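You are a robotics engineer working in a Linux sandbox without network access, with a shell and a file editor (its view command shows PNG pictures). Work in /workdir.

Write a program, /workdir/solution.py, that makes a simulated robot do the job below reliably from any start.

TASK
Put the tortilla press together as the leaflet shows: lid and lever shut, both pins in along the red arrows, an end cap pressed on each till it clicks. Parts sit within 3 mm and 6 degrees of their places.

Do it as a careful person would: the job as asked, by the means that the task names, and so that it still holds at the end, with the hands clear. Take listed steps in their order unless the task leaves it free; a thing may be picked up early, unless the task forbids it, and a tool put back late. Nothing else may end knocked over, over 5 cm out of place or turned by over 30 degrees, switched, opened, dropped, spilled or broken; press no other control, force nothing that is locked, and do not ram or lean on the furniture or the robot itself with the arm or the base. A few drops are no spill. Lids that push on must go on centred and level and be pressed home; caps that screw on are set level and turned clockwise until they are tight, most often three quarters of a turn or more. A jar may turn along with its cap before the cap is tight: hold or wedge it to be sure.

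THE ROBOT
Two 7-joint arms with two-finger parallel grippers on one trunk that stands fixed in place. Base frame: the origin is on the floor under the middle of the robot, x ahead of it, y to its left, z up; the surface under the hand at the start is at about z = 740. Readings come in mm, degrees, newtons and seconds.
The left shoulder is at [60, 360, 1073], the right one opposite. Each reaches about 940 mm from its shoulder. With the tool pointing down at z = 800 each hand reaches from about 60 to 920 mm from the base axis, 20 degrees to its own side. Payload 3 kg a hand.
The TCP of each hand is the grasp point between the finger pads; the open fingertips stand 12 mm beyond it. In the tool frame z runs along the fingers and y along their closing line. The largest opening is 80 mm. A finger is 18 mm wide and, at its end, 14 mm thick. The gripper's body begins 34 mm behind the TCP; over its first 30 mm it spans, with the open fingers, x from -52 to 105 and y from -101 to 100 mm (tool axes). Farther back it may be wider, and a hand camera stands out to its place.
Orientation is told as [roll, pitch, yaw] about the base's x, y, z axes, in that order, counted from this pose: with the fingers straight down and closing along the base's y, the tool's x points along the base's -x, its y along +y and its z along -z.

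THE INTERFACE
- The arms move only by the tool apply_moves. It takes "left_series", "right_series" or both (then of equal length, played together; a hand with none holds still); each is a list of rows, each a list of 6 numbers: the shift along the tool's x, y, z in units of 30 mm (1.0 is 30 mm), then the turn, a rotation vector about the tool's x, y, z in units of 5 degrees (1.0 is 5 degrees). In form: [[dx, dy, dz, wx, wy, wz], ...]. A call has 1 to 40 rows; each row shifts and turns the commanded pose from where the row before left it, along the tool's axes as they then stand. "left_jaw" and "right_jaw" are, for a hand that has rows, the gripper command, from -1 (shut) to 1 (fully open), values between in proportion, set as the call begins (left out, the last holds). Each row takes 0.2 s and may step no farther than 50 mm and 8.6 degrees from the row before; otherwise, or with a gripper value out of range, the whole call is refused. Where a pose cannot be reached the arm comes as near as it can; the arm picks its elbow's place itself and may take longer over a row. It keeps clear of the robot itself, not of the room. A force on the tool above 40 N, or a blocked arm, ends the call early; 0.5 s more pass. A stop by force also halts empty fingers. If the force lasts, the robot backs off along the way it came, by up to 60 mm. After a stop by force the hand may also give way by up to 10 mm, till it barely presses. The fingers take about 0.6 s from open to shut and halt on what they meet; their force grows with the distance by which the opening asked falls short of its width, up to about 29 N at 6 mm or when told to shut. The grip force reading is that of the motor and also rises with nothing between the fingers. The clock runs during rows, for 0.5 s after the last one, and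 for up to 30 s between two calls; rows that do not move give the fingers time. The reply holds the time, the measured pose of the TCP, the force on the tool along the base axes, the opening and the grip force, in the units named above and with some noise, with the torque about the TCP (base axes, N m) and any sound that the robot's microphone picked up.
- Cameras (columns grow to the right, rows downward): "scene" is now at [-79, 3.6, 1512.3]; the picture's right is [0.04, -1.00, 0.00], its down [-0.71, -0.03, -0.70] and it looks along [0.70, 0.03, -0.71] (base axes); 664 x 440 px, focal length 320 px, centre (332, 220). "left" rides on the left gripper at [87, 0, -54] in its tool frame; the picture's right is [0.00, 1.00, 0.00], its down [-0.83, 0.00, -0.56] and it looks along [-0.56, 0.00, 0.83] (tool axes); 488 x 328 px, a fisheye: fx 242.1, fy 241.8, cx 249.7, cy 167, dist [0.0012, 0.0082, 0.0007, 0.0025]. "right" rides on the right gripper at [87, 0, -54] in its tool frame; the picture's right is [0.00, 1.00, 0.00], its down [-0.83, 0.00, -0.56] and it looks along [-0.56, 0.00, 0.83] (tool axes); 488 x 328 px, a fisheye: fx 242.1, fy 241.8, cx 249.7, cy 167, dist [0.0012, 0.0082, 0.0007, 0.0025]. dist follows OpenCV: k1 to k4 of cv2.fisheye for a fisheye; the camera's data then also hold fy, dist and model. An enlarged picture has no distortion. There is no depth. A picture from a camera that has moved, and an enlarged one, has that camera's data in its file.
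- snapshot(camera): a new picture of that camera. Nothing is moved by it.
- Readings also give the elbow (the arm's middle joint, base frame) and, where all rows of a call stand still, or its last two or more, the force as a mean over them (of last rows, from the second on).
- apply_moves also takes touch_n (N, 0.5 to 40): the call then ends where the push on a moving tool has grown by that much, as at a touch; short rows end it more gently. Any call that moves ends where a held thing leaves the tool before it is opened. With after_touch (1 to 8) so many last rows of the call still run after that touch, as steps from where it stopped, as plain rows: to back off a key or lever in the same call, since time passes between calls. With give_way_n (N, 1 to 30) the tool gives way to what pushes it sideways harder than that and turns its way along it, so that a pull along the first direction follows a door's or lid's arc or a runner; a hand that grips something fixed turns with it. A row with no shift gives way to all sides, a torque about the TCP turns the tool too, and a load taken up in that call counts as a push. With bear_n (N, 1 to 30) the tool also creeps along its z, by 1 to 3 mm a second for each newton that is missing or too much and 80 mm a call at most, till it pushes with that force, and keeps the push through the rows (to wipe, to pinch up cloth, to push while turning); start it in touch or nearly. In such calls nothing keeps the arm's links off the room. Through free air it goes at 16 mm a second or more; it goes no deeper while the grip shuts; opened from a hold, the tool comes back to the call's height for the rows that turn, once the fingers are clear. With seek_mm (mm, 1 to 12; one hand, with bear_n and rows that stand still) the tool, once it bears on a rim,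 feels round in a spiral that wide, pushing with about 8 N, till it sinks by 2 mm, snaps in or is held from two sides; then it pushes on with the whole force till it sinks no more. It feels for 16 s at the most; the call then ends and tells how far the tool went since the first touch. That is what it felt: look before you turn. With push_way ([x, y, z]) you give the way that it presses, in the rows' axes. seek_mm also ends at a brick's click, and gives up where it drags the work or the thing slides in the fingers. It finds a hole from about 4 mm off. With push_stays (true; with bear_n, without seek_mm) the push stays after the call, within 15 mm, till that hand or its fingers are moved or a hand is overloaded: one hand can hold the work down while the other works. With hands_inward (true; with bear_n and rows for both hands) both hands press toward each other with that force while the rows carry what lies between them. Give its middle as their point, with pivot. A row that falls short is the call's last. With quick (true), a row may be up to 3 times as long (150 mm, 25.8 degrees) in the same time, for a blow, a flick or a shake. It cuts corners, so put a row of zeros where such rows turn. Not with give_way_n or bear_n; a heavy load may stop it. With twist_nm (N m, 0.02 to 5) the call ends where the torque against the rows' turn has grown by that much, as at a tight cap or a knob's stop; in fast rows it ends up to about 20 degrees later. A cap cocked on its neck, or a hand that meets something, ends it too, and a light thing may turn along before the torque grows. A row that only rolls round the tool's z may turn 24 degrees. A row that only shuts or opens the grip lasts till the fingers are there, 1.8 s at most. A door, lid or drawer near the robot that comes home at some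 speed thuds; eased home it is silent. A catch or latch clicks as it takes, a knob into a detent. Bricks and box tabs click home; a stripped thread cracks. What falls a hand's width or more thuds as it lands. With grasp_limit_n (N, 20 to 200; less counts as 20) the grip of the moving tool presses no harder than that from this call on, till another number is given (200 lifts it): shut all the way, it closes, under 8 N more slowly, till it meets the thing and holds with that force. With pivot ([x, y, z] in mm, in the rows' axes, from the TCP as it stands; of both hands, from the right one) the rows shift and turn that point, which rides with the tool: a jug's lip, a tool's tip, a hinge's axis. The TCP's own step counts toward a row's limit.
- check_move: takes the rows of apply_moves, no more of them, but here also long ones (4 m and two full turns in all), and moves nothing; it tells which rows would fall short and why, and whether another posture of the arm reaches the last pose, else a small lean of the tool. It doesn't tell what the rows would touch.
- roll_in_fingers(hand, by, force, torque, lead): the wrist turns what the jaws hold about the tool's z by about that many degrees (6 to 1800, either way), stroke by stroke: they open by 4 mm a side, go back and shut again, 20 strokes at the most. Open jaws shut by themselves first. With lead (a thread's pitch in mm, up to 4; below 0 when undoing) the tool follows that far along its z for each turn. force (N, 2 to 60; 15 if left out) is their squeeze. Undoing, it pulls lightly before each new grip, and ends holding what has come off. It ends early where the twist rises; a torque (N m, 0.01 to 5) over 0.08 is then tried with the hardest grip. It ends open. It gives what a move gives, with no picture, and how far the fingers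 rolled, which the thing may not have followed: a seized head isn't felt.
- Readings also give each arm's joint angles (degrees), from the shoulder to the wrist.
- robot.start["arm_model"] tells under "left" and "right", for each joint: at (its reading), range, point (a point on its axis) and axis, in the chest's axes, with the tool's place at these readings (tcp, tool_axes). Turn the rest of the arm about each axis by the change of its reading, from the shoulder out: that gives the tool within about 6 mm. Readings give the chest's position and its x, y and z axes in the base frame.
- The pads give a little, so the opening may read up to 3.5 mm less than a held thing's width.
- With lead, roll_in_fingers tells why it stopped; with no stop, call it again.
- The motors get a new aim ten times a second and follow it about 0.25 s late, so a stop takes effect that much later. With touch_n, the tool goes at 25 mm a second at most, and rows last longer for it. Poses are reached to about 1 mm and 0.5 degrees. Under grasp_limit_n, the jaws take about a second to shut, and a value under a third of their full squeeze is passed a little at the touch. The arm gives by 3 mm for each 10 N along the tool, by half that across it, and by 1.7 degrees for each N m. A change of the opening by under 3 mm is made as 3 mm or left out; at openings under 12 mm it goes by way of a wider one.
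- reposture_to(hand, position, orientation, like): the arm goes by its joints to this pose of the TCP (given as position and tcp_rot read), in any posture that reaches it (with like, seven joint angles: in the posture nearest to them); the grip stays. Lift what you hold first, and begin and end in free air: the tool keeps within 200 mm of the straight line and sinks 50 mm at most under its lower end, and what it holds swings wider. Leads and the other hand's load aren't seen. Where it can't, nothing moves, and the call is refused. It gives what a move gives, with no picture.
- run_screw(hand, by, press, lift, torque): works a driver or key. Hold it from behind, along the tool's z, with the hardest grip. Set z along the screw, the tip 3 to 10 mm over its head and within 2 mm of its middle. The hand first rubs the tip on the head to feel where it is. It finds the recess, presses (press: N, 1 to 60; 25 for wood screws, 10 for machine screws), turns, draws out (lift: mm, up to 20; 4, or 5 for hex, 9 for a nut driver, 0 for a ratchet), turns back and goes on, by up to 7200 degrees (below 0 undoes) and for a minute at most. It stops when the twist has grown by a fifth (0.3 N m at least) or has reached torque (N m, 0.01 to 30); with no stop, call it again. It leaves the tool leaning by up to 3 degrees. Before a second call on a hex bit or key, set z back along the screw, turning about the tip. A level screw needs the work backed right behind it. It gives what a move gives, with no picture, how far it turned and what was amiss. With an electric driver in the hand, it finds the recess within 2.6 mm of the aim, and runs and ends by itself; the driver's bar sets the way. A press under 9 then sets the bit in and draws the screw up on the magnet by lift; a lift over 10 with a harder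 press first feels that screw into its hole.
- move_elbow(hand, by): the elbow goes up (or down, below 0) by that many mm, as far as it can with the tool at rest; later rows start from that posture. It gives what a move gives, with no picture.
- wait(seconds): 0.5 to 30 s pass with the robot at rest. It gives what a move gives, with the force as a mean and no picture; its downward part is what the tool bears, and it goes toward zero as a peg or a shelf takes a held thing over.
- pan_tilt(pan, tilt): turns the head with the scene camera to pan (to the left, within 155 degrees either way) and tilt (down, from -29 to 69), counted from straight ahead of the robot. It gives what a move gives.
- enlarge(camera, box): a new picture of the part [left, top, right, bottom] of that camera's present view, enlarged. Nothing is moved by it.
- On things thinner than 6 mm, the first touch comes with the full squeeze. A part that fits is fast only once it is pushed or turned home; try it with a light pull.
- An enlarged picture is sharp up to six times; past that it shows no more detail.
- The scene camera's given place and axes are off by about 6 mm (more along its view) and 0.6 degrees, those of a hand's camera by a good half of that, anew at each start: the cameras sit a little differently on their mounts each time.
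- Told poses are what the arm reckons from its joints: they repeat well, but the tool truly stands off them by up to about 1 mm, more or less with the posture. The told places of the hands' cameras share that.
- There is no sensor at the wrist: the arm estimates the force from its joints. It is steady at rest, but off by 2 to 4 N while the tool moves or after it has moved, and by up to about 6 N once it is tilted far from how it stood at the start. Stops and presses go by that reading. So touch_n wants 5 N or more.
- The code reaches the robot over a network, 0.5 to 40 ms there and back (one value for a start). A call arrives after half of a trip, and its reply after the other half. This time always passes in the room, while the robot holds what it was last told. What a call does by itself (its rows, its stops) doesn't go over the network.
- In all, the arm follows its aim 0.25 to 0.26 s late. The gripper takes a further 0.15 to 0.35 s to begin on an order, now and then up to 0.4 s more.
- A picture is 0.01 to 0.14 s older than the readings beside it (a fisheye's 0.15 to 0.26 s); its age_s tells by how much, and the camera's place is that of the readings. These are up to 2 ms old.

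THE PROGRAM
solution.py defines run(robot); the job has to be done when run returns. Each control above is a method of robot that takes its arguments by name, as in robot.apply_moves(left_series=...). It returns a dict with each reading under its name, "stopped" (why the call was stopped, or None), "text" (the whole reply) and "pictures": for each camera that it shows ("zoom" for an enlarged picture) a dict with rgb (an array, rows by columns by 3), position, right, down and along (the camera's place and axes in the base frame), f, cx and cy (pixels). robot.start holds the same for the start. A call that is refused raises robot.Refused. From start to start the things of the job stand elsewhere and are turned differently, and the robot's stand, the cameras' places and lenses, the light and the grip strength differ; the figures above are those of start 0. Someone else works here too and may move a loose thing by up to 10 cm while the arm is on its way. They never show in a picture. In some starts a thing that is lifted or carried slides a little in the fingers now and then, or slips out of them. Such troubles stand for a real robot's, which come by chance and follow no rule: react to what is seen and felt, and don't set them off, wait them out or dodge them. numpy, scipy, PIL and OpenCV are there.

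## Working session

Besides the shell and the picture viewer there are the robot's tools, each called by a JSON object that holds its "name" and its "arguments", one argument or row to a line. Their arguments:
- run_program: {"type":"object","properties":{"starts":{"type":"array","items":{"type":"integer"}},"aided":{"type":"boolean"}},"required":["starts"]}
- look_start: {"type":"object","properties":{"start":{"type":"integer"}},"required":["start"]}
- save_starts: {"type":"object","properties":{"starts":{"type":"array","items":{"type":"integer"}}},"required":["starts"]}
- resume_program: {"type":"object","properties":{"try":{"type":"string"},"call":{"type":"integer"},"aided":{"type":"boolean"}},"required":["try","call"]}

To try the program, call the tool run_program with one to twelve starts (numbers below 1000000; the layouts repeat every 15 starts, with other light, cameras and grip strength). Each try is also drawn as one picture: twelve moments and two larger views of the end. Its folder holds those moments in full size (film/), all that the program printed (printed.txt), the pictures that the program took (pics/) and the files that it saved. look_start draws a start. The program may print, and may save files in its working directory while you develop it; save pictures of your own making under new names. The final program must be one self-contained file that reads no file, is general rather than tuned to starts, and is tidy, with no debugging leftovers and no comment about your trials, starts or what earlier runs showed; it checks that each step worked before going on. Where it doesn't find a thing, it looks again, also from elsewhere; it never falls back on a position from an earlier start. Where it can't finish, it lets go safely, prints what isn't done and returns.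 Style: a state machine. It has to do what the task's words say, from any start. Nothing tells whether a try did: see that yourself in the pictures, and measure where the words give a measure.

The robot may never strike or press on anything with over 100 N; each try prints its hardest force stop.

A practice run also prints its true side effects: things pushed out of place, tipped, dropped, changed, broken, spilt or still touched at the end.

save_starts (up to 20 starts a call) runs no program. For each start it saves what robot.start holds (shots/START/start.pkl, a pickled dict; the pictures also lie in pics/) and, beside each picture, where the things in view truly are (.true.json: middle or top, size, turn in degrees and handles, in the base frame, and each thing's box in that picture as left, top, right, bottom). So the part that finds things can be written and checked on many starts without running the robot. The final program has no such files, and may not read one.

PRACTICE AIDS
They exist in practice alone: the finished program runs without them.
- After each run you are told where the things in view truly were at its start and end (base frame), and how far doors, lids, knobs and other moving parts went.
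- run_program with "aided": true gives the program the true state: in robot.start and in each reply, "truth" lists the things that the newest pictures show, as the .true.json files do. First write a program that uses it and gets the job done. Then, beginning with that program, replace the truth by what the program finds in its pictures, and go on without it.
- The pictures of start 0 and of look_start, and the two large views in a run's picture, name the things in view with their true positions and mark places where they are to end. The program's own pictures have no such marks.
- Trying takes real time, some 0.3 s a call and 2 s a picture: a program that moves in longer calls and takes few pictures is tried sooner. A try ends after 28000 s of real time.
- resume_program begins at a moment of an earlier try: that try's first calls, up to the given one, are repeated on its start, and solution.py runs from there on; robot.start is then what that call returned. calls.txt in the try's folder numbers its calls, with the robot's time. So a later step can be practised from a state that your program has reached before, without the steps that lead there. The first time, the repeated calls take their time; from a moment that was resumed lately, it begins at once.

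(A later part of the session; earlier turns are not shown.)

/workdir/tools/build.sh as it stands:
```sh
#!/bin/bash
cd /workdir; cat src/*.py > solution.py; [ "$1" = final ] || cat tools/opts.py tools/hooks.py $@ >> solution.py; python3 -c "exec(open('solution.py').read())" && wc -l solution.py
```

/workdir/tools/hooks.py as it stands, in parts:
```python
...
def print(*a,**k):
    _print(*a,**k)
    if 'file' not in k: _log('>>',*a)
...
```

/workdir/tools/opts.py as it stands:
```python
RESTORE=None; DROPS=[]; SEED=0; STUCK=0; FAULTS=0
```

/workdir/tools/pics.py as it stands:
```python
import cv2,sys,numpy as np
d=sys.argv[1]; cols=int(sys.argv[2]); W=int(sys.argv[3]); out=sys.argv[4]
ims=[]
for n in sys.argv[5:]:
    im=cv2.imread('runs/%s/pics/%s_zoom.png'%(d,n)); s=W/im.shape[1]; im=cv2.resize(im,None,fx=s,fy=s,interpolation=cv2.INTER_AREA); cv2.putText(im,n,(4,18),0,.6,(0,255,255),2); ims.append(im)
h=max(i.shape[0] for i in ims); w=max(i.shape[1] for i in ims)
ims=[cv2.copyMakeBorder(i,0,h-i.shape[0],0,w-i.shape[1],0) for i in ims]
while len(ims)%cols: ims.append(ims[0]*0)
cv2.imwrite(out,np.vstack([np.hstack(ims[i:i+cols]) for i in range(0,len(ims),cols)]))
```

```bash
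cd /workdir && tools/build.sh final && python3 - <<'EOF'
import json,numpy as np
import solution as s
for n in '210 217 224 230 237 243 250 275 281 288 294 302 305'.split():
    j=json.load(open('runs/050_start227/pics/%s_zoom.json'%n))
    if n=='210': print(j.keys())
    print(n, np.round(j['position'],1), np.round(np.degrees(np.arcsin(j['along'][2])),1), {k:v for k,v in j.items() if k in ('f','cx','cy')}, np.round(j['right'],3))
EOF
grep -n "def told_pose" -A8 src/*.py; grep -n "^class Load" -A8 src/50_arm.py; sed -n '/^class Guess/,/^def [a-eg-z]/p' src/30_vision.py
```

```text
2182 solution.py
dict_keys(['position', 'right', 'down', 'along', 'f', 'cx', 'cy', 'age_s'])
210 [720.6 -95.  875. ] -55.6 {'f': 367.8, 'cx': 238.7, 'cy': 155.9} [-0.982  0.169 -0.087]
217 [726.3 -84.  835.5] -52.3 {'f': 387.1, 'cx': 248.6, 'cy': 142.3} [-0.986  0.141 -0.086]
224 [723.4 -82.5 840.4] -55.6 {'f': 382.5, 'cx': 244.7, 'cy': 145.8} [-0.982  0.164 -0.09 ]
230 [723.1 -76.5 847.5] -60.2 {'f': 381.0, 'cx': 247.7, 'cy': 146.6} [-0.983  0.157 -0.094]
237 [723.9 -81.3 839.2] -55.2 {'f': 383.9, 'cx': 244.9, 'cy': 145.0} [-0.982  0.164 -0.089]
243 [723.3 -76.6 847.5] -59.9 {'f': 381.5, 'cx': 245.6, 'cy': 146.5} [-0.983  0.163 -0.089]
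250 [724.2 -80.8 841.1] -56.0 {'f': 383.7, 'cx': 245.4, 'cy': 144.8} [-0.983  0.161 -0.088]
275 [723.5 -78.3 847.1] -60.5 {'f': 376.4, 'cx': 243.2, 'cy': 150.2} [-0.982  0.173 -0.083]
281 [722.8 -86.  836. ] -53.0 {'f': 381.9, 'cx': 244.1, 'cy': 146.4} [-0.981  0.168 -0.093]
288 [722.6 -81.4 844.2] -57.9 {'f': 379.4, 'cx': 244.3, 'cy': 148.1} [-0.982  0.168 -0.091]
294 [723.8 -86.1 835.2] -52.5 {'f': 382.7, 'cx': 245.4, 'cy': 145.7} [-0.983  0.16  -0.09 ]
302 [726.7 -59.9 836.7] -53.4 {'f': 426.0, 'cx': 243.4, 'cy': 115.9} [-0.981  0.172 -0.088]
305 [729.3 -45.1 836.3] -53.4 {'f': 460.8, 'cx': 244.4, 'cy': 92.1} [-0.981  0.173 -0.088]
src/30_vision.py:13:def told_pose(picture):
src/30_vision.py-14-    u, _, vt = np.linalg.svd(np.column_stack([picture["right"], picture["down"], picture["along"]]))
src/30_vision.py-15-    return Pose(picture["position"], u @ vt)
src/30_vision.py-16-
src/30_vision.py-17-
src/30_vision.py-18-def stitched(tiles):
src/30_vision.py-19-    """One picture out of several enlargements that were taken from the same place."""
src/30_vision.py-20-    f = float(np.median([tile["f"] for tile in tiles]))
src/30_vision.py-21-    spans = np.array([(np.array([[0, 0], tile["rgb"].shape[1::-1]]) - [tile["cx"], tile["cy"]]) * f / tile["f"]
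28:class Load:
29-    """A thing in a hand."""
30-
31-    def __init__(self, thing, place, grip):
32-        self.thing, self.grip = thing, grip
33-        self.place = self.first_place = place       # its pose in tool axes, now and when it was gripped
34-        self.lined_up = None        # the tool's pose from which the thing was last moved into the press
35-        self.tries = 0
36-
class Guess:
    """A shape at a pose; `slack` tells how far it may be from the expected one, in mm and degrees along its axes."""

    def __init__(self, shape, pose, slack, views=None, expected=None, focus=(0, math.inf)):
        self.shape, self.pose, self.slack, self.views = shape, pose, np.array(slack, float), views
        self.expected = expected or pose
        self.focus = focus      # centre and radius of the piece of the shape that counts
        self.support = 0.0      # the share of its visible outline that lies on edges of the pictures
        self.shown = 0.0        # the length of that outline in mm
        self.score = 0.0        # how sure it is that the thing is there


class Match:
    """The outline of a guess in a view, and the edges of the picture near it; lengths are in mm."""

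    def __init__(self, view, guess, blockers, reach):
        self.view, self.guess = view, guess
        camera = view.pose
        points, ways, weights = guess.shape.outline(guess.pose.inv(camera.p))
        counted = np.linalg.norm(points - guess.focus[0], axis=1) < guess.focus[1]
        points, ways = guess.pose(points), ways @ guess.pose.R.T
        self.normals = np.cross(unit(points - camera.p), ways)
        shown = counted & view.shows(points, blockers) & (np.linalg.norm(self.normals, axis=1) > 0.3)
        self.points, self.normals, self.weights = points[shown], unit(self.normals[shown]), weights[shown]
        if shown.any():
            pixels = view.project(self.points)
            across = unit((view.project(self.points + 0.1 * ways[shown]) - pixels)[:, ::-1] * [1, -1])
            rate = ((view.project(self.points + 0.1 * self.normals) - pixels) * across).sum(1)[:, None] / 0.1
            self.pixel = float(np.median(1 / np.abs(rate)))
            self.reach = max(reach, 2.5 * self.pixel)
            offsets, self.sharpness = view.edges_near(pixels, across, math.ceil(self.reach / self.pixel))
            self.offsets = offsets / rate

    def leverage(self, frame):
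        """How the outline moves along its normals as the frame shifts and turns along its own axes."""
        turning = np.radians(np.cross(self.points - frame.p, self.normals))
        return np.hstack([self.normals @ frame.R, turning @ frame.R])

    def pull(self, moved, width):
        """Where each point is drawn to and how firmly, once the outline has moved that far."""
        shares = self.sharpness * np.exp(-0.5 * ((self.offsets - moved[:, None]) / width) ** 2)
        total = shares.sum(1)
        return (shares * self.offsets).sum(1) / (total + 1e-9), self.weights * total / (total + 0.15)

    def support(self):
        tolerance = 0.45 + 0.9 * self.pixel
        return self.weights @ (self.sharpness * np.exp(-0.5 * (self.offsets / tolerance) ** 2)).max(1)


def fit(views, guesses, blockers=(), cameras=(), reaches=(6, 4, 2.5, 1.5, 1)):
    """Moves the guesses, and the listed cameras, till the outlines lie on the edges in the views."""
    bodies = [*guesses, *cameras]
    starts = [guess.expected for guess in guesses] + [camera.pose for camera in cameras]
    columns = {body: slice(6 * k, 6 * k + 6) for k, body in enumerate(bodies)}
    stiffness = 1 / np.concatenate([body.slack for body in bodies]) ** 2

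    def matches(reach):
        every = (Match(view, guess, [*blockers, *((g.shape, g.pose) for g in guesses
                                                  if g is not guess and view in (g.views or views))], reach)
                 for guess in guesses for view in guess.views or views)
        return [match for match in every if len(match.points)]

    for reach in reaches:
        found = matches(reach)
        slopes = [np.zeros((len(match.points), len(stiffness))) for match in found]
        for match, slope in zip(found, slopes):
            slope[:, columns[match.guess]] = match.leverage(match.guess.pose)
            if match.view.camera in columns:
                slope[:, columns[match.view.camera]] = -match.leverage(match.view.pose)
        strain = np.concatenate([np.r_[(start.inv @ body.pose).p, turn_vector(start.R.T @ body.pose.R)]
                                 for start, body in zip(starts, bodies)])
        step = np.zeros(len(stiffness))
        for share in (0.5, 0.4, 0.33, 0.33):
            matrix, force = np.diag(stiffness), -stiffness * strain
            for match, slope in zip(found, slopes):
                goal, weights = match.pull(slope @ step, share * match.reach)
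                weights = weights / (0.4 ** 2 + match.pixel ** 2 + (0.2 * match.reach) ** 2)
                matrix = matrix + slope.T @ (weights[:, None] * slope)
                force = force + slope.T @ (weights * goal)
            step = np.linalg.solve(matrix, force)
        for body in bodies:
            body.pose = body.pose @ Pose(step[columns[body]][:3], turn(step[columns[body]][3:]))
    found = matches(reaches[-1])
    for guess in guesses:
        own = [match for match in found if match.guess is guess]
        weight = sum(match.weights.sum() for match in own)
        guess.shown = weight * guess.shape.spacing
        guess.support = sum(match.support() for match in own) / max(weight, 1e-9)
```

```bash
cd /workdir && cat > solution.py <<'EOF'
import re
def run(robot):
    S=[[0]*6]
    stops=[]
    for k in range(40):
        for r in [robot.apply_moves(left_series=S*6, left_jaw=-1), robot.apply_moves(left_series=S*20), robot.apply_moves(left_series=S*4, left_jaw=1)]:
            if r['stopped']: stops.append((k, re.findall(r'at (\d+) N', r['stopped']), re.findall(r'row (\d+)', r['stopped'])))
    print(stops, r['left_position'], r['left_tcp_rot'])
EOF
```

```text
(no output)
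```

{"name": "resume_program", "arguments": {
  "try": "051_start234",
  "call": 79
}}

```text
start 234: the program ran to its end; ended at 464 s after 120 calls; force stops 2, the hardest at 40 N; side effects: none; picture: runs/055_start234/film.png
truly, at the start (base frame, mm): press base middle [696.0, 95.0, 776.0], turned -59.0 degrees; press lid middle [772.0, 373.0, 753.0], turned 137.0 degrees; press lever middle [874.0, -269.0, 762.0], turned 13.0 degrees; hinge pin middle [668.0, -92.0, 770.0], turned -6.0 degrees; hinge pin middle [737.0, -99.0, 770.0], turned -6.0 degrees; end cap middle [591.0, 343.0, 769.0], turned 176.0 degrees; end cap middle [587.0, 283.0, 769.0], turned 176.0 degrees; cap rest middle [590.0, 313.0, 751.0], turned -94.0 degrees; lever rest middle [809.0, -276.0, 751.0], turned -57.0 degrees; pin rest middle [702.0, -98.0, 755.0], turned -96.0 degrees
truly, at the end (base frame, mm): press base middle [685.0, 95.0, 776.0], turned -57.0 degrees; press lid middle [772.0, 373.0, 753.0], turned 137.0 degrees; press lever middle [874.0, -269.0, 762.0], turned 13.0 degrees; hinge pin middle [668.0, -92.0, 770.0], turned -6.0 degrees; hinge pin middle [737.0, -99.0, 770.0], turned -6.0 degrees; end cap middle [591.0, 343.0, 769.0], turned 176.0 degrees; end cap middle [587.0, 283.0, 769.0], turned 176.0 degrees; pin rest middle [702.0, -98.0, 755.0], turned -96.0 degrees; cap rest middle [590.0, 313.0, 751.0], turned -94.0 degrees; lever rest middle [809.0, -276.0, 751.0], turned -57.0 degrees; leaflet middle [1026.0, 121.0, 873.0], turned -86.0 degrees
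[(0, ['40'], ['6']), (6, ['40'], ['4'])] [608.6, 43.7, 807.7] [0.0, 0.6, -147.0]
```

```bash
cd /workdir && tools/build.sh final && cmp solution.py data/final_050.py && cmp solution.py runs/051_start245/solution.py && echo identical; rm -rf __pycache__
```

```text
2182 solution.py
identical
```

{"name": "run_program", "arguments": {
  "starts": [246,247,248,249,250,251,252,253,254,255,256,257]
}}

```text
start 246: the program ran to its end; ended at 857 s after 543 calls; force stops 0; side effects: none; picture: runs/056_start246/film.png
truly, at the start (base frame, mm): press base middle [808.0, 80.0, 776.0], turned -44.0 degrees; press lid middle [881.0, 397.0, 753.0], turned 71.0 degrees; press lever middle [795.0, -360.0, 756.0], turned -55.0 degrees; hinge pin middle [740.0, -129.0, 770.0], turned 6.0 degrees; hinge pin middle [810.0, -122.0, 770.0], turned 6.0 degrees; end cap middle [685.0, 375.0, 769.0], turned 163.0 degrees; end cap middle [668.0, 317.0, 769.0], turned 163.0 degrees; cap rest middle [677.0, 346.0, 751.0], turned -107.0 degrees; pin rest middle [775.0, -128.0, 755.0], turned -84.0 degrees; lever rest middle [827.0, -270.0, 751.0], turned -105.0 degrees
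truly, at the end (base frame, mm): press base middle [722.0, 57.0, 776.0], turned -100.0 degrees; press lid middle [737.0, 54.0, 781.0], turned -100.0 degrees; press lever middle [723.0, 57.0, 808.0], turned -100.0 degrees; hinge pin middle [820.0, 40.0, 782.0], turned 170.0 degrees; hinge pin middle [625.0, 74.0, 800.0], turned -10.0 degrees; end cap middle [630.0, 107.0, 800.0], turned 170.0 degrees; end cap middle [825.0, 73.0, 782.0], turned 170.0 degrees; cap rest middle [677.0, 346.0, 751.0], turned -107.0 degrees
Setback: the lever slipped out of the right hand.
The lid lies 0.2 mm and the lever 0.2 mm off the middle.
The press is put together.

start 247: the program ran to its end; ended at 772 s after 501 calls; force stops 0; side effects: none; picture: runs/056_start247/film.png
truly, at the start (base frame, mm): press base middle [691.0, 65.0, 776.0], turned 90.0 degrees; press lid middle [787.0, 381.0, 753.0], turned -63.0 degrees; press lever middle [570.0, -357.0, 756.0], turned 26.0 degrees; hinge pin middle [660.0, -152.0, 770.0], turned 27.0 degrees; hinge pin middle [722.0, -119.0, 770.0], turned 27.0 degrees; end cap middle [610.0, 379.0, 769.0], turned 178.0 degrees; end cap middle [608.0, 319.0, 769.0], turned 178.0 degrees; cap rest middle [610.0, 349.0, 751.0], turned -92.0 degrees; lever rest middle [661.0, -312.0, 751.0], turned -112.0 degrees; pin rest middle [691.0, -138.0, 755.0], turned -62.0 degrees
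truly, at the end (base frame, mm): press base middle [624.0, 114.0, 776.0], turned -100.0 degrees; press lid middle [640.0, 112.0, 781.0], turned -100.0 degrees; press lever middle [626.0, 114.0, 808.0], turned -101.0 degrees; hinge pin middle [527.0, 131.0, 800.0], turned -10.0 degrees; hinge pin middle [722.0, 97.0, 782.0], turned -10.0 degrees; end cap middle [533.0, 163.0, 800.0], turned 170.0 degrees; end cap middle [728.0, 129.0, 782.0], turned -10.0 degrees; cap rest middle [609.0, 349.0, 751.0], turned -92.0 degrees; lever rest middle [661.0, -312.0, 751.0], turned -112.0 degrees
The lid lies 0.2 mm and the lever 0.1 mm off the middle.
The press is put together.

start 248: the program ran to its end; ended at 905 s after 567 calls; force stops 0; side effects: none; picture: runs/056_start248/film.png
truly, at the start (base frame, mm): press base middle [708.0, 105.0, 776.0], turned -88.0 degrees; press lid middle [817.0, 413.0, 753.0], turned 65.0 degrees; press lever middle [824.0, -191.0, 756.0], turned 172.0 degrees; hinge pin middle [675.0, -180.0, 770.0], turned 32.0 degrees; hinge pin middle [734.0, -142.0, 770.0], turned 32.0 degrees; end cap middle [612.0, 296.0, 769.0], turned -175.0 degrees; end cap middle [617.0, 237.0, 769.0], turned -175.0 degrees; pin rest middle [705.0, -163.0, 755.0], turned -58.0 degrees; lever rest middle [733.0, -305.0, 751.0], turned -102.0 degrees; cap rest middle [615.0, 267.0, 751.0], turned -85.0 degrees
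truly, at the end (base frame, mm): press base middle [647.0, 97.0, 776.0], turned -99.0 degrees; press lid middle [662.0, 94.0, 781.0], turned -99.0 degrees; press lever middle [648.0, 97.0, 808.0], turned -100.0 degrees; hinge pin middle [549.0, 114.0, 800.0], turned -9.0 degrees; hinge pin middle [745.0, 81.0, 782.0], turned -9.0 degrees; end cap middle [555.0, 147.0, 800.0], turned 170.0 degrees; end cap middle [750.0, 114.0, 782.0], turned 170.0 degrees; cap rest middle [615.0, 267.0, 751.0], turned -85.0 degrees; lever rest middle [733.0, -305.0, 751.0], turned -102.0 degrees
Setback: the lever had to be laid down elsewhere first.
The lid lies 0.6 mm and the lever 1.0 mm off the middle.
The press is put together.

start 249: the program ran to its end; ended at 1476 s after 836 calls; force stops 1, the hardest at 41 N; side effects: none; picture: runs/056_start249/film.png
truly, at the start (base frame, mm): press base middle [696.0, 95.0, 776.0], turned -59.0 degrees; press lid middle [772.0, 374.0, 753.0], turned 137.0 degrees; press lever middle [874.0, -268.0, 762.0], turned 13.0 degrees; hinge pin middle [668.0, -92.0, 770.0], turned -6.0 degrees; hinge pin middle [737.0, -99.0, 770.0], turned -6.0 degrees; end cap middle [591.0, 343.0, 769.0], turned 176.0 degrees; end cap middle [587.0, 283.0, 769.0], turned 176.0 degrees; cap rest middle [590.0, 313.0, 751.0], turned -94.0 degrees; pin rest middle [702.0, -98.0, 755.0], turned -96.0 degrees; lever rest middle [809.0, -276.0, 751.0], turned -57.0 degrees
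truly, at the end (base frame, mm): press base middle [627.0, 130.0, 776.0], turned -101.0 degrees; press lid middle [642.0, 127.0, 781.0], turned -101.0 degrees; press lever middle [874.0, -268.0, 762.0], turned 13.0 degrees; hinge pin middle [724.0, 112.0, 782.0], turned -11.0 degrees; hinge pin middle [738.0, -99.0, 770.0], turned -6.0 degrees; end cap middle [579.0, 480.0, 749.0], turned 90.0 degrees; end cap middle [732.0, 148.0, 779.0], turned 59.0 degrees; cap rest middle [589.0, 313.0, 751.0], turned -93.0 degrees
Setback: the cap has not clicked.
Setback: the base is not where it was seen.
Setback: the cap of the lid is not in its seat.
Setback: there is no free way for the left arm.
Setback: the cap of the lid is not in its seat.
Setback: the cap of the lid is not in its seat.
Setback: the cap has met something.
Setback: the cap has met something.
Setback: the cap has to be taken anew.
Setback: the cap of the lid is not in its seat.
Setback: the cap of the lid is not in its seat.
Setback: the cap is not where it was seen.
Setback: the cap of the lid is not in its seat.
Setback: the cap is not where it was seen.
Setback: the cap of the lid is not in its seat.
Setback: the cap of the lid is not in its seat.
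Setback: the cap has met something.
Setback: the cap has met something.
Setback: the cap has to be taken anew.
Setback: the cap of the lid is not in its seat.
Setback: the cap of the lid is not in its seat.
Not done: cap of the lid, lever, pin of the lever, cap of the lever.

start 250: the program ran to its end; ended at 795 s after 499 calls; force stops 0; side effects: none; picture: runs/056_start250/film.png
truly, at the start (base frame, mm): press base middle [727.0, 59.0, 776.0], turned 88.0 degrees; press lid middle [811.0, 302.0, 753.0], turned -87.0 degrees; press lever middle [712.0, -250.0, 762.0], turned -82.0 degrees; hinge pin middle [654.0, -121.0, 770.0], turned 9.0 degrees; hinge pin middle [723.0, -110.0, 770.0], turned 9.0 degrees; end cap middle [651.0, 333.0, 769.0], turned 161.0 degrees; end cap middle [631.0, 277.0, 769.0], turned 161.0 degrees; cap rest middle [642.0, 305.0, 751.0], turned -109.0 degrees; pin rest middle [689.0, -118.0, 755.0], turned -81.0 degrees; lever rest middle [718.0, -280.0, 751.0], turned -64.0 degrees
truly, at the end (base frame, mm): press base middle [666.0, 78.0, 776.0], turned -109.0 degrees; press lid middle [681.0, 73.0, 781.0], turned -109.0 degrees; press lever middle [668.0, 77.0, 808.0], turned -110.0 degrees; hinge pin middle [573.0, 111.0, 800.0], turned -20.0 degrees; hinge pin middle [760.0, 45.0, 782.0], turned -19.0 degrees; end cap middle [584.0, 142.0, 800.0], turned 160.0 degrees; end cap middle [771.0, 76.0, 782.0], turned -19.0 degrees; cap rest middle [641.0, 305.0, 751.0], turned -109.0 degrees; lever rest middle [718.0, -280.0, 751.0], turned -64.0 degrees
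The lid lies 0.1 mm and the lever 0.5 mm off the middle.
The press is put together.

start 251: the program ran to its end; ended at 805 s after 508 calls; force stops 0; side effects: none; picture: runs/056_start251/film.png
truly, at the start (base frame, mm): press base middle [724.0, 103.0, 776.0], turned -101.0 degrees; press lid middle [791.0, 362.0, 753.0], turned 93.0 degrees; press lever middle [789.0, -313.0, 765.0], turned -13.0 degrees; hinge pin middle [712.0, -98.0, 770.0], turned -8.0 degrees; hinge pin middle [782.0, -108.0, 770.0], turned -8.0 degrees; end cap middle [589.0, 351.0, 769.0], turned -178.0 degrees; end cap middle [591.0, 291.0, 769.0], turned -178.0 degrees; cap rest middle [591.0, 321.0, 751.0], turned -88.0 degrees; lever rest middle [783.0, -266.0, 751.0], turned -64.0 degrees; pin rest middle [746.0, -105.0, 755.0], turned -98.0 degrees
truly, at the end (base frame, mm): press base middle [671.0, 122.0, 776.0], turned -98.0 degrees; press lid middle [687.0, 119.0, 781.0], turned -98.0 degrees; press lever middle [673.0, 122.0, 808.0], turned -99.0 degrees; hinge pin middle [769.0, 109.0, 782.0], turned -8.0 degrees; hinge pin middle [573.0, 137.0, 800.0], turned -8.0 degrees; end cap middle [578.0, 169.0, 800.0], turned -8.0 degrees; end cap middle [774.0, 141.0, 782.0], turned 172.0 degrees; cap rest middle [590.0, 321.0, 751.0], turned -88.0 degrees; yellow tin middle [650.0, -780.0, 749.0], turned -84.0 degrees
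Setback: the base is not where it was seen.
The lid lies 1.0 mm and the lever 0.6 mm off the middle.
The press is put together.

start 252: the program ran to its end; ended at 921 s after 574 calls; force stops 0; side effects: none; picture: runs/056_start252/film.png
truly, at the start (base frame, mm): press base middle [699.0, 27.0, 776.0], turned 136.0 degrees; press lid middle [826.0, 324.0, 753.0], turned 122.0 degrees; press lever middle [919.0, -179.0, 756.0], turned 20.0 degrees; hinge pin middle [711.0, -190.0, 770.0], turned 1.0 degrees; hinge pin middle [781.0, -188.0, 770.0], turned 1.0 degrees; end cap middle [631.0, 292.0, 769.0], turned 176.0 degrees; end cap middle [627.0, 232.0, 769.0], turned 176.0 degrees; cap rest middle [629.0, 262.0, 751.0], turned -94.0 degrees; pin rest middle [746.0, -192.0, 755.0], turned -89.0 degrees; lever rest middle [800.0, -311.0, 751.0], turned -92.0 degrees
truly, at the end (base frame, mm): press base middle [664.0, 77.0, 776.0], turned -111.0 degrees; press lid middle [679.0, 72.0, 781.0], turned -112.0 degrees; press lever middle [666.0, 77.0, 808.0], turned -111.0 degrees; hinge pin middle [757.0, 41.0, 782.0], turned -21.0 degrees; hinge pin middle [572.0, 112.0, 800.0], turned -21.0 degrees; end cap middle [584.0, 143.0, 800.0], turned 159.0 degrees; end cap middle [769.0, 72.0, 782.0], turned -21.0 degrees; cap rest middle [628.0, 262.0, 751.0], turned -93.0 degrees; blue salsa cup middle [369.0, 820.0, 763.0], turned 90.0 degrees
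Setback: the lever had to be laid down elsewhere first.
The lid lies 0.3 mm and the lever 0.2 mm off the middle.
The press is put together.

start 253: the program ran to its end; ended at 842 s after 538 calls; force stops 0; side effects: none; picture: runs/056_start253/film.png
truly, at the start (base frame, mm): press base middle [756.0, 116.0, 776.0], turned 91.0 degrees; press lid middle [792.0, 332.0, 753.0], turned -120.0 degrees; press lever middle [746.0, -267.0, 762.0], turned 58.0 degrees; hinge pin middle [724.0, -33.0, 770.0], turned -25.0 degrees; hinge pin middle [787.0, -63.0, 770.0], turned -25.0 degrees; end cap middle [589.0, 347.0, 769.0], turned -161.0 degrees; end cap middle [609.0, 290.0, 769.0], turned -161.0 degrees; lever rest middle [716.0, -220.0, 751.0], turned -63.0 degrees; cap rest middle [600.0, 319.0, 751.0], turned -71.0 degrees; pin rest middle [754.0, -50.0, 755.0], turned -115.0 degrees
truly, at the end (base frame, mm): press base middle [629.0, 134.0, 776.0], turned -119.0 degrees; press lid middle [643.0, 127.0, 781.0], turned -119.0 degrees; press lever middle [630.0, 133.0, 808.0], turned -119.0 degrees; hinge pin middle [716.0, 85.0, 782.0], turned -29.0 degrees; hinge pin middle [543.0, 182.0, 800.0], turned -29.0 degrees; end cap middle [559.0, 211.0, 800.0], turned 150.0 degrees; end cap middle [732.0, 114.0, 782.0], turned 151.0 degrees; cap rest middle [599.0, 319.0, 751.0], turned -70.0 degrees; yellow tin middle [650.0, -730.0, 749.0], turned -84.0 degrees
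Setback: the lid had to be laid down elsewhere first.
The lid lies 0.7 mm and the lever 0.7 mm off the middle.
The press is put together.

start 254: the program ran to its end; ended at 864 s after 542 calls; force stops 0; side effects: none; picture: runs/056_start254/film.png
truly, at the start (base frame, mm): press base middle [777.0, 219.0, 776.0], turned -67.0 degrees; press lid middle [786.0, 519.0, 753.0], turned 163.0 degrees; press lever middle [728.0, -235.0, 762.0], turned -152.0 degrees; hinge pin middle [720.0, 36.0, 770.0], turned -2.0 degrees; hinge pin middle [790.0, 34.0, 770.0], turned -2.0 degrees; end cap middle [583.0, 310.0, 769.0], turned 165.0 degrees; end cap middle [567.0, 252.0, 769.0], turned 165.0 degrees; cap rest middle [576.0, 281.0, 751.0], turned -105.0 degrees; lever rest middle [803.0, -174.0, 751.0], turned -70.0 degrees; pin rest middle [754.0, 33.0, 755.0], turned -92.0 degrees
truly, at the end (base frame, mm): press base middle [665.0, 151.0, 776.0], turned -89.0 degrees; press lid middle [680.0, 151.0, 781.0], turned -89.0 degrees; press lever middle [666.0, 151.0, 808.0], turned -89.0 degrees; hinge pin middle [764.0, 154.0, 782.0], turned 1.0 degrees; hinge pin middle [566.0, 149.0, 800.0], turned 1.0 degrees; end cap middle [565.0, 182.0, 800.0], turned 2.0 degrees; end cap middle [763.0, 187.0, 782.0], turned -179.0 degrees; cap rest middle [575.0, 281.0, 751.0], turned -105.0 degrees; yellow tin middle [650.0, -730.0, 749.0], turned -84.0 degrees
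The lid lies 0.2 mm and the lever 0.9 mm off the middle.
The press is put together.

start 255: the program ran to its end; ended at 882 s after 557 calls; force stops 0; side effects: none; picture: runs/056_start255/film.png
truly, at the start (base frame, mm): press base middle [773.0, 83.0, 776.0], turned -74.0 degrees; press lid middle [771.0, 356.0, 753.0], turned -139.0 degrees; press lever middle [581.0, -324.0, 756.0], turned -156.0 degrees; hinge pin middle [780.0, -113.0, 770.0], turned 17.0 degrees; hinge pin middle [847.0, -92.0, 770.0], turned 17.0 degrees; end cap middle [575.0, 327.0, 769.0], turned 169.0 degrees; end cap middle [563.0, 268.0, 769.0], turned 169.0 degrees; cap rest middle [569.0, 298.0, 751.0], turned -101.0 degrees; lever rest middle [667.0, -282.0, 751.0], turned -123.0 degrees
truly, at the end (base frame, mm): press base middle [675.0, 60.0, 776.0], turned -98.0 degrees; press lid middle [691.0, 58.0, 781.0], turned -98.0 degrees; press lever middle [677.0, 61.0, 808.0], turned -98.0 degrees; hinge pin middle [774.0, 47.0, 782.0], turned -8.0 degrees; hinge pin middle [578.0, 74.0, 800.0], turned -8.0 degrees; end cap middle [582.0, 107.0, 800.0], turned 172.0 degrees; end cap middle [778.0, 80.0, 782.0], turned 172.0 degrees; cap rest middle [568.0, 298.0, 751.0], turned -101.0 degrees; lever rest middle [667.0, -282.0, 751.0], turned -123.0 degrees
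Setback: the lid had to be laid down elsewhere first.
The lid lies 0.4 mm and the lever 0.1 mm off the middle.
The press is put together.

start 256: the program ran to its end; ended at 934 s after 580 calls; force stops 0; side effects: none; picture: runs/056_start256/film.png
truly, at the start (base frame, mm): press base middle [695.0, 24.0, 776.0], turned 93.0 degrees; press lid middle [830.0, 322.0, 753.0], turned 38.0 degrees; press lever middle [839.0, -282.0, 762.0], turned 115.0 degrees; hinge pin middle [740.0, -150.0, 770.0], turned -3.0 degrees; hinge pin middle [809.0, -154.0, 770.0], turned -3.0 degrees; end cap middle [649.0, 369.0, 769.0], turned 159.0 degrees; end cap middle [627.0, 313.0, 769.0], turned 159.0 degrees; lever rest middle [743.0, -269.0, 751.0], turned -98.0 degrees; cap rest middle [639.0, 341.0, 751.0], turned -111.0 degrees; pin rest middle [774.0, -155.0, 755.0], turned -93.0 degrees
truly, at the end (base frame, mm): press base middle [664.0, 45.0, 776.0], turned -110.0 degrees; press lid middle [679.0, 40.0, 781.0], turned -110.0 degrees; press lever middle [666.0, 46.0, 808.0], turned -109.0 degrees; hinge pin middle [758.0, 13.0, 782.0], turned -20.0 degrees; hinge pin middle [571.0, 78.0, 800.0], turned -20.0 degrees; end cap middle [582.0, 109.0, 800.0], turned -19.0 degrees; end cap middle [769.0, 44.0, 782.0], turned 160.0 degrees; cap rest middle [638.0, 341.0, 751.0], turned -111.0 degrees
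Setback: the base is not where it was seen.
Setback: the base had to be moved again.
Setback: the lever had to be laid down elsewhere first.
The lid lies 0.1 mm and the lever 1.0 mm off the middle.
The press is put together.

start 257: the program ran to its end; ended at 799 s after 512 calls; force stops 0; side effects: none; picture: runs/056_start257/film.png
truly, at the start (base frame, mm): press base middle [727.0, 147.0, 776.0], turned 0.0 degrees; press lid middle [764.0, 426.0, 753.0], turned 88.0 degrees; press lever middle [678.0, -259.0, 760.0], turned 104.0 degrees; hinge pin middle [610.0, -33.0, 770.0], turned -2.0 degrees; hinge pin middle [680.0, -35.0, 770.0], turned -2.0 degrees; end cap middle [596.0, 389.0, 769.0], turned 164.0 degrees; end cap middle [579.0, 331.0, 769.0], turned 164.0 degrees; cap rest middle [588.0, 360.0, 751.0], turned -106.0 degrees; lever rest middle [663.0, -199.0, 751.0], turned -109.0 degrees; pin rest middle [644.0, -37.0, 755.0], turned -92.0 degrees
truly, at the end (base frame, mm): press base middle [684.0, 115.0, 776.0], turned -109.0 degrees; press lid middle [698.0, 109.0, 781.0], turned -108.0 degrees; press lever middle [685.0, 114.0, 808.0], turned -109.0 degrees; hinge pin middle [590.0, 147.0, 800.0], turned 161.0 degrees; hinge pin middle [777.0, 82.0, 782.0], turned -19.0 degrees; end cap middle [601.0, 178.0, 800.0], turned 161.0 degrees; end cap middle [788.0, 113.0, 782.0], turned -19.0 degrees; cap rest middle [587.0, 360.0, 751.0], turned -107.0 degrees; yellow tin middle [650.0, -730.0, 749.0], turned -84.0 degrees
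The lid lies 1.0 mm and the lever 0.2 mm off the middle.
The press is put together.
```

```bash
cd /workdir; ls runs/056_start249/pics | grep "png" | cut -c1-5 | tr '\n' ' '; echo; awk '$4!="apply_moves" && $4!="wait"{printf "%s:%s:%s ", $1,$2,substr($4,1,1)}' runs/056_start249/calls.txt | cut -c1-1500
```

```text
000_l 000_r 000_s 005_s 006_z 007_z 008_z 009_z 010_z 011_z 015_z 018_z 022_z 026_z 029_z 031_z 038_z 041_z 045_z 048_z 052_z 054_z 058_s 059_z 060_z 061_z 062_z 063_z 064_z 068_z 072_z 080_z 104_z 107_z 110_z 114_z 119_z 127_z 145_z 153_z 166_z 169_z 175_z 178_z 183_z 190_z 207_z 214_z 222_z 225_z 233_z 246_z 249_z 253_z 258_z 262_z 270_z 286_z 290_z 300_z 304_z 330_z 333_z 339_z 350_z 383_z 386_z 389_s 390_z 391_z 392_z 393_z 394_z 395_z 398_z 401_z 404_z 407_z 412_z 415_z 420_s 421_z 422_z 423_z 424_z 425_z 426_z 429_z 432_z 435_z 439_z 447_z 467_z 470_s 471_z 472_z 473_z 474_z 475_z 476_z 480_z 484_z 487_z 490_z 495_z 502_z 513_z 517_z 529_s 530_z 531_z 532_z 533_z 534_z 535_z 539_z 543_z 547_z 561_s 562_z 563_z 564_z 565_z 566_z 567_z 570_z 579_z 582_z 587_z 594_z 613_z 618_s 619_z 620_z 621_z 622_z 623_z 624_z 627_z 630_z 633_z 636_z 639_z 642_z 646_z 650_s 651_z 652_z 653_z 654_z 655_z 656_z 659_z 662_z 665_z 668_z 671_z 674_s 675_z 676_z 677_z 678_z 679_z 680_z 683_z 686_z 689_z 693_z 700_z 720_z 723_s 724_z 725_z 726_z 727_z 728_z 729_z 732_z 736_z 739_z 742_z 746_z 753_z 769_z 773_z 787_s 788_z 789_z 790_z 791_z 792_z 793_z 796_z 800_z 804_z 817_s 818_z 819_z 820_z 821_z 822_z 823_z 826_z 835_z 838_z 842_z 849_z 869_z 872_s 873_z 874_z 875_z 876_z 877_z 878_z 881_z 884_z 887_z 
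4:7.0:s 5:7.0:e 6:7.1:e 7:7.1:e 8:7.2:e 9:7.2:e 10:7.3:e 13:34.3:e 16:37.5:e 19:41.1:e 22:45.3:e 25:48.9:e 27:50.0:e 29:55.3:r 32:60.9:e 35:64.2:e 38:67.7:e 41:71.7:e 44:75.1:e 46:76.2:e 49:82.2:s 50:82.2:e 51:82.3:e 52:82.3:e 53:82.4:e 54:82.4:e 55:82.5:e 58:91.3:e 61:101.1:e 68:110.9:e 87:146.2:e 90:148.9:e 93:152.8:e 96:156.4:e 100:164.1:e 107:173.7:e 123:207.4:e 130:218.5:e 141:242.1:e 144:246.4:e 146:251.8:r 149:256.8:e 152:260.5:e 156:269.6:e 163:279.7:e 178:300.9:e 185:311.1:e 192:320.9:e 195:326.4:e 202:338.8:e 214:357.4:e 217:360.0:e 221:370.3:e 225:379.3:e 229:389.4:e 236:399.3:e 251:420.7:e 255:428.5:e 264:442.4:e 268:445.9:e 292:488.8:e 295:493.1:e 297:498.6:r 301:506.2:e 311:523.7:e 342:578.4:e 345:582.6:e 348:587.9:s 349:587.9:e 350:588.0:e 351:588.0:e 352:588.1:e 353:588.1:e 354:588.2:e 357:600.5:e 360:604.6:e 363:608.9:e 366:615.6:e 370:626.8:e 373:631.4:e 376:641.2:r 378:642.2:s 379:642.3:e 380:642.4:e 381:642.4:e 382:642.5:e 383:642.5:e 384:642.6:e 387:654.8:e 390:659.0:e 393:663.4:e 397:674.9:e 404:684.6:e 423:718.8:e 426:724.4:s 427:724.5:e 428:724.5:e 429:724.6:e 430:724.6:e 431:724.7:e 432:724.8:e 436:738.9:e 440:749.6:e 443:753.5:e 446:760.2:e 450:765.9:e 457:775.8:e 468:794.5:e 472:802.0:e 483:832.5:s 484:832.5:e 485:832.6:e 486:832.7:e 487:832.7:e 488:832.8:e 489:832.8:e 493:846.7:e 497:859.8:e 501:867.3:e 514:899.9:s 515:900.0:e 516:900.0:e 517:900.1:e 518:900.1:e 519:900.2:e 520:900.2:e 523:913.4:e 532:936.4:e 535:940.2:e 539:949.9:e 546:959.6:e 565
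```

```bash
cd /workdir && python3 tools/pics.py 056_start249 4 470 v/a.png 246 249 262 270 286 290 300 304 330 333 339 350 383 386 398 401
```

```text
(no output)
```

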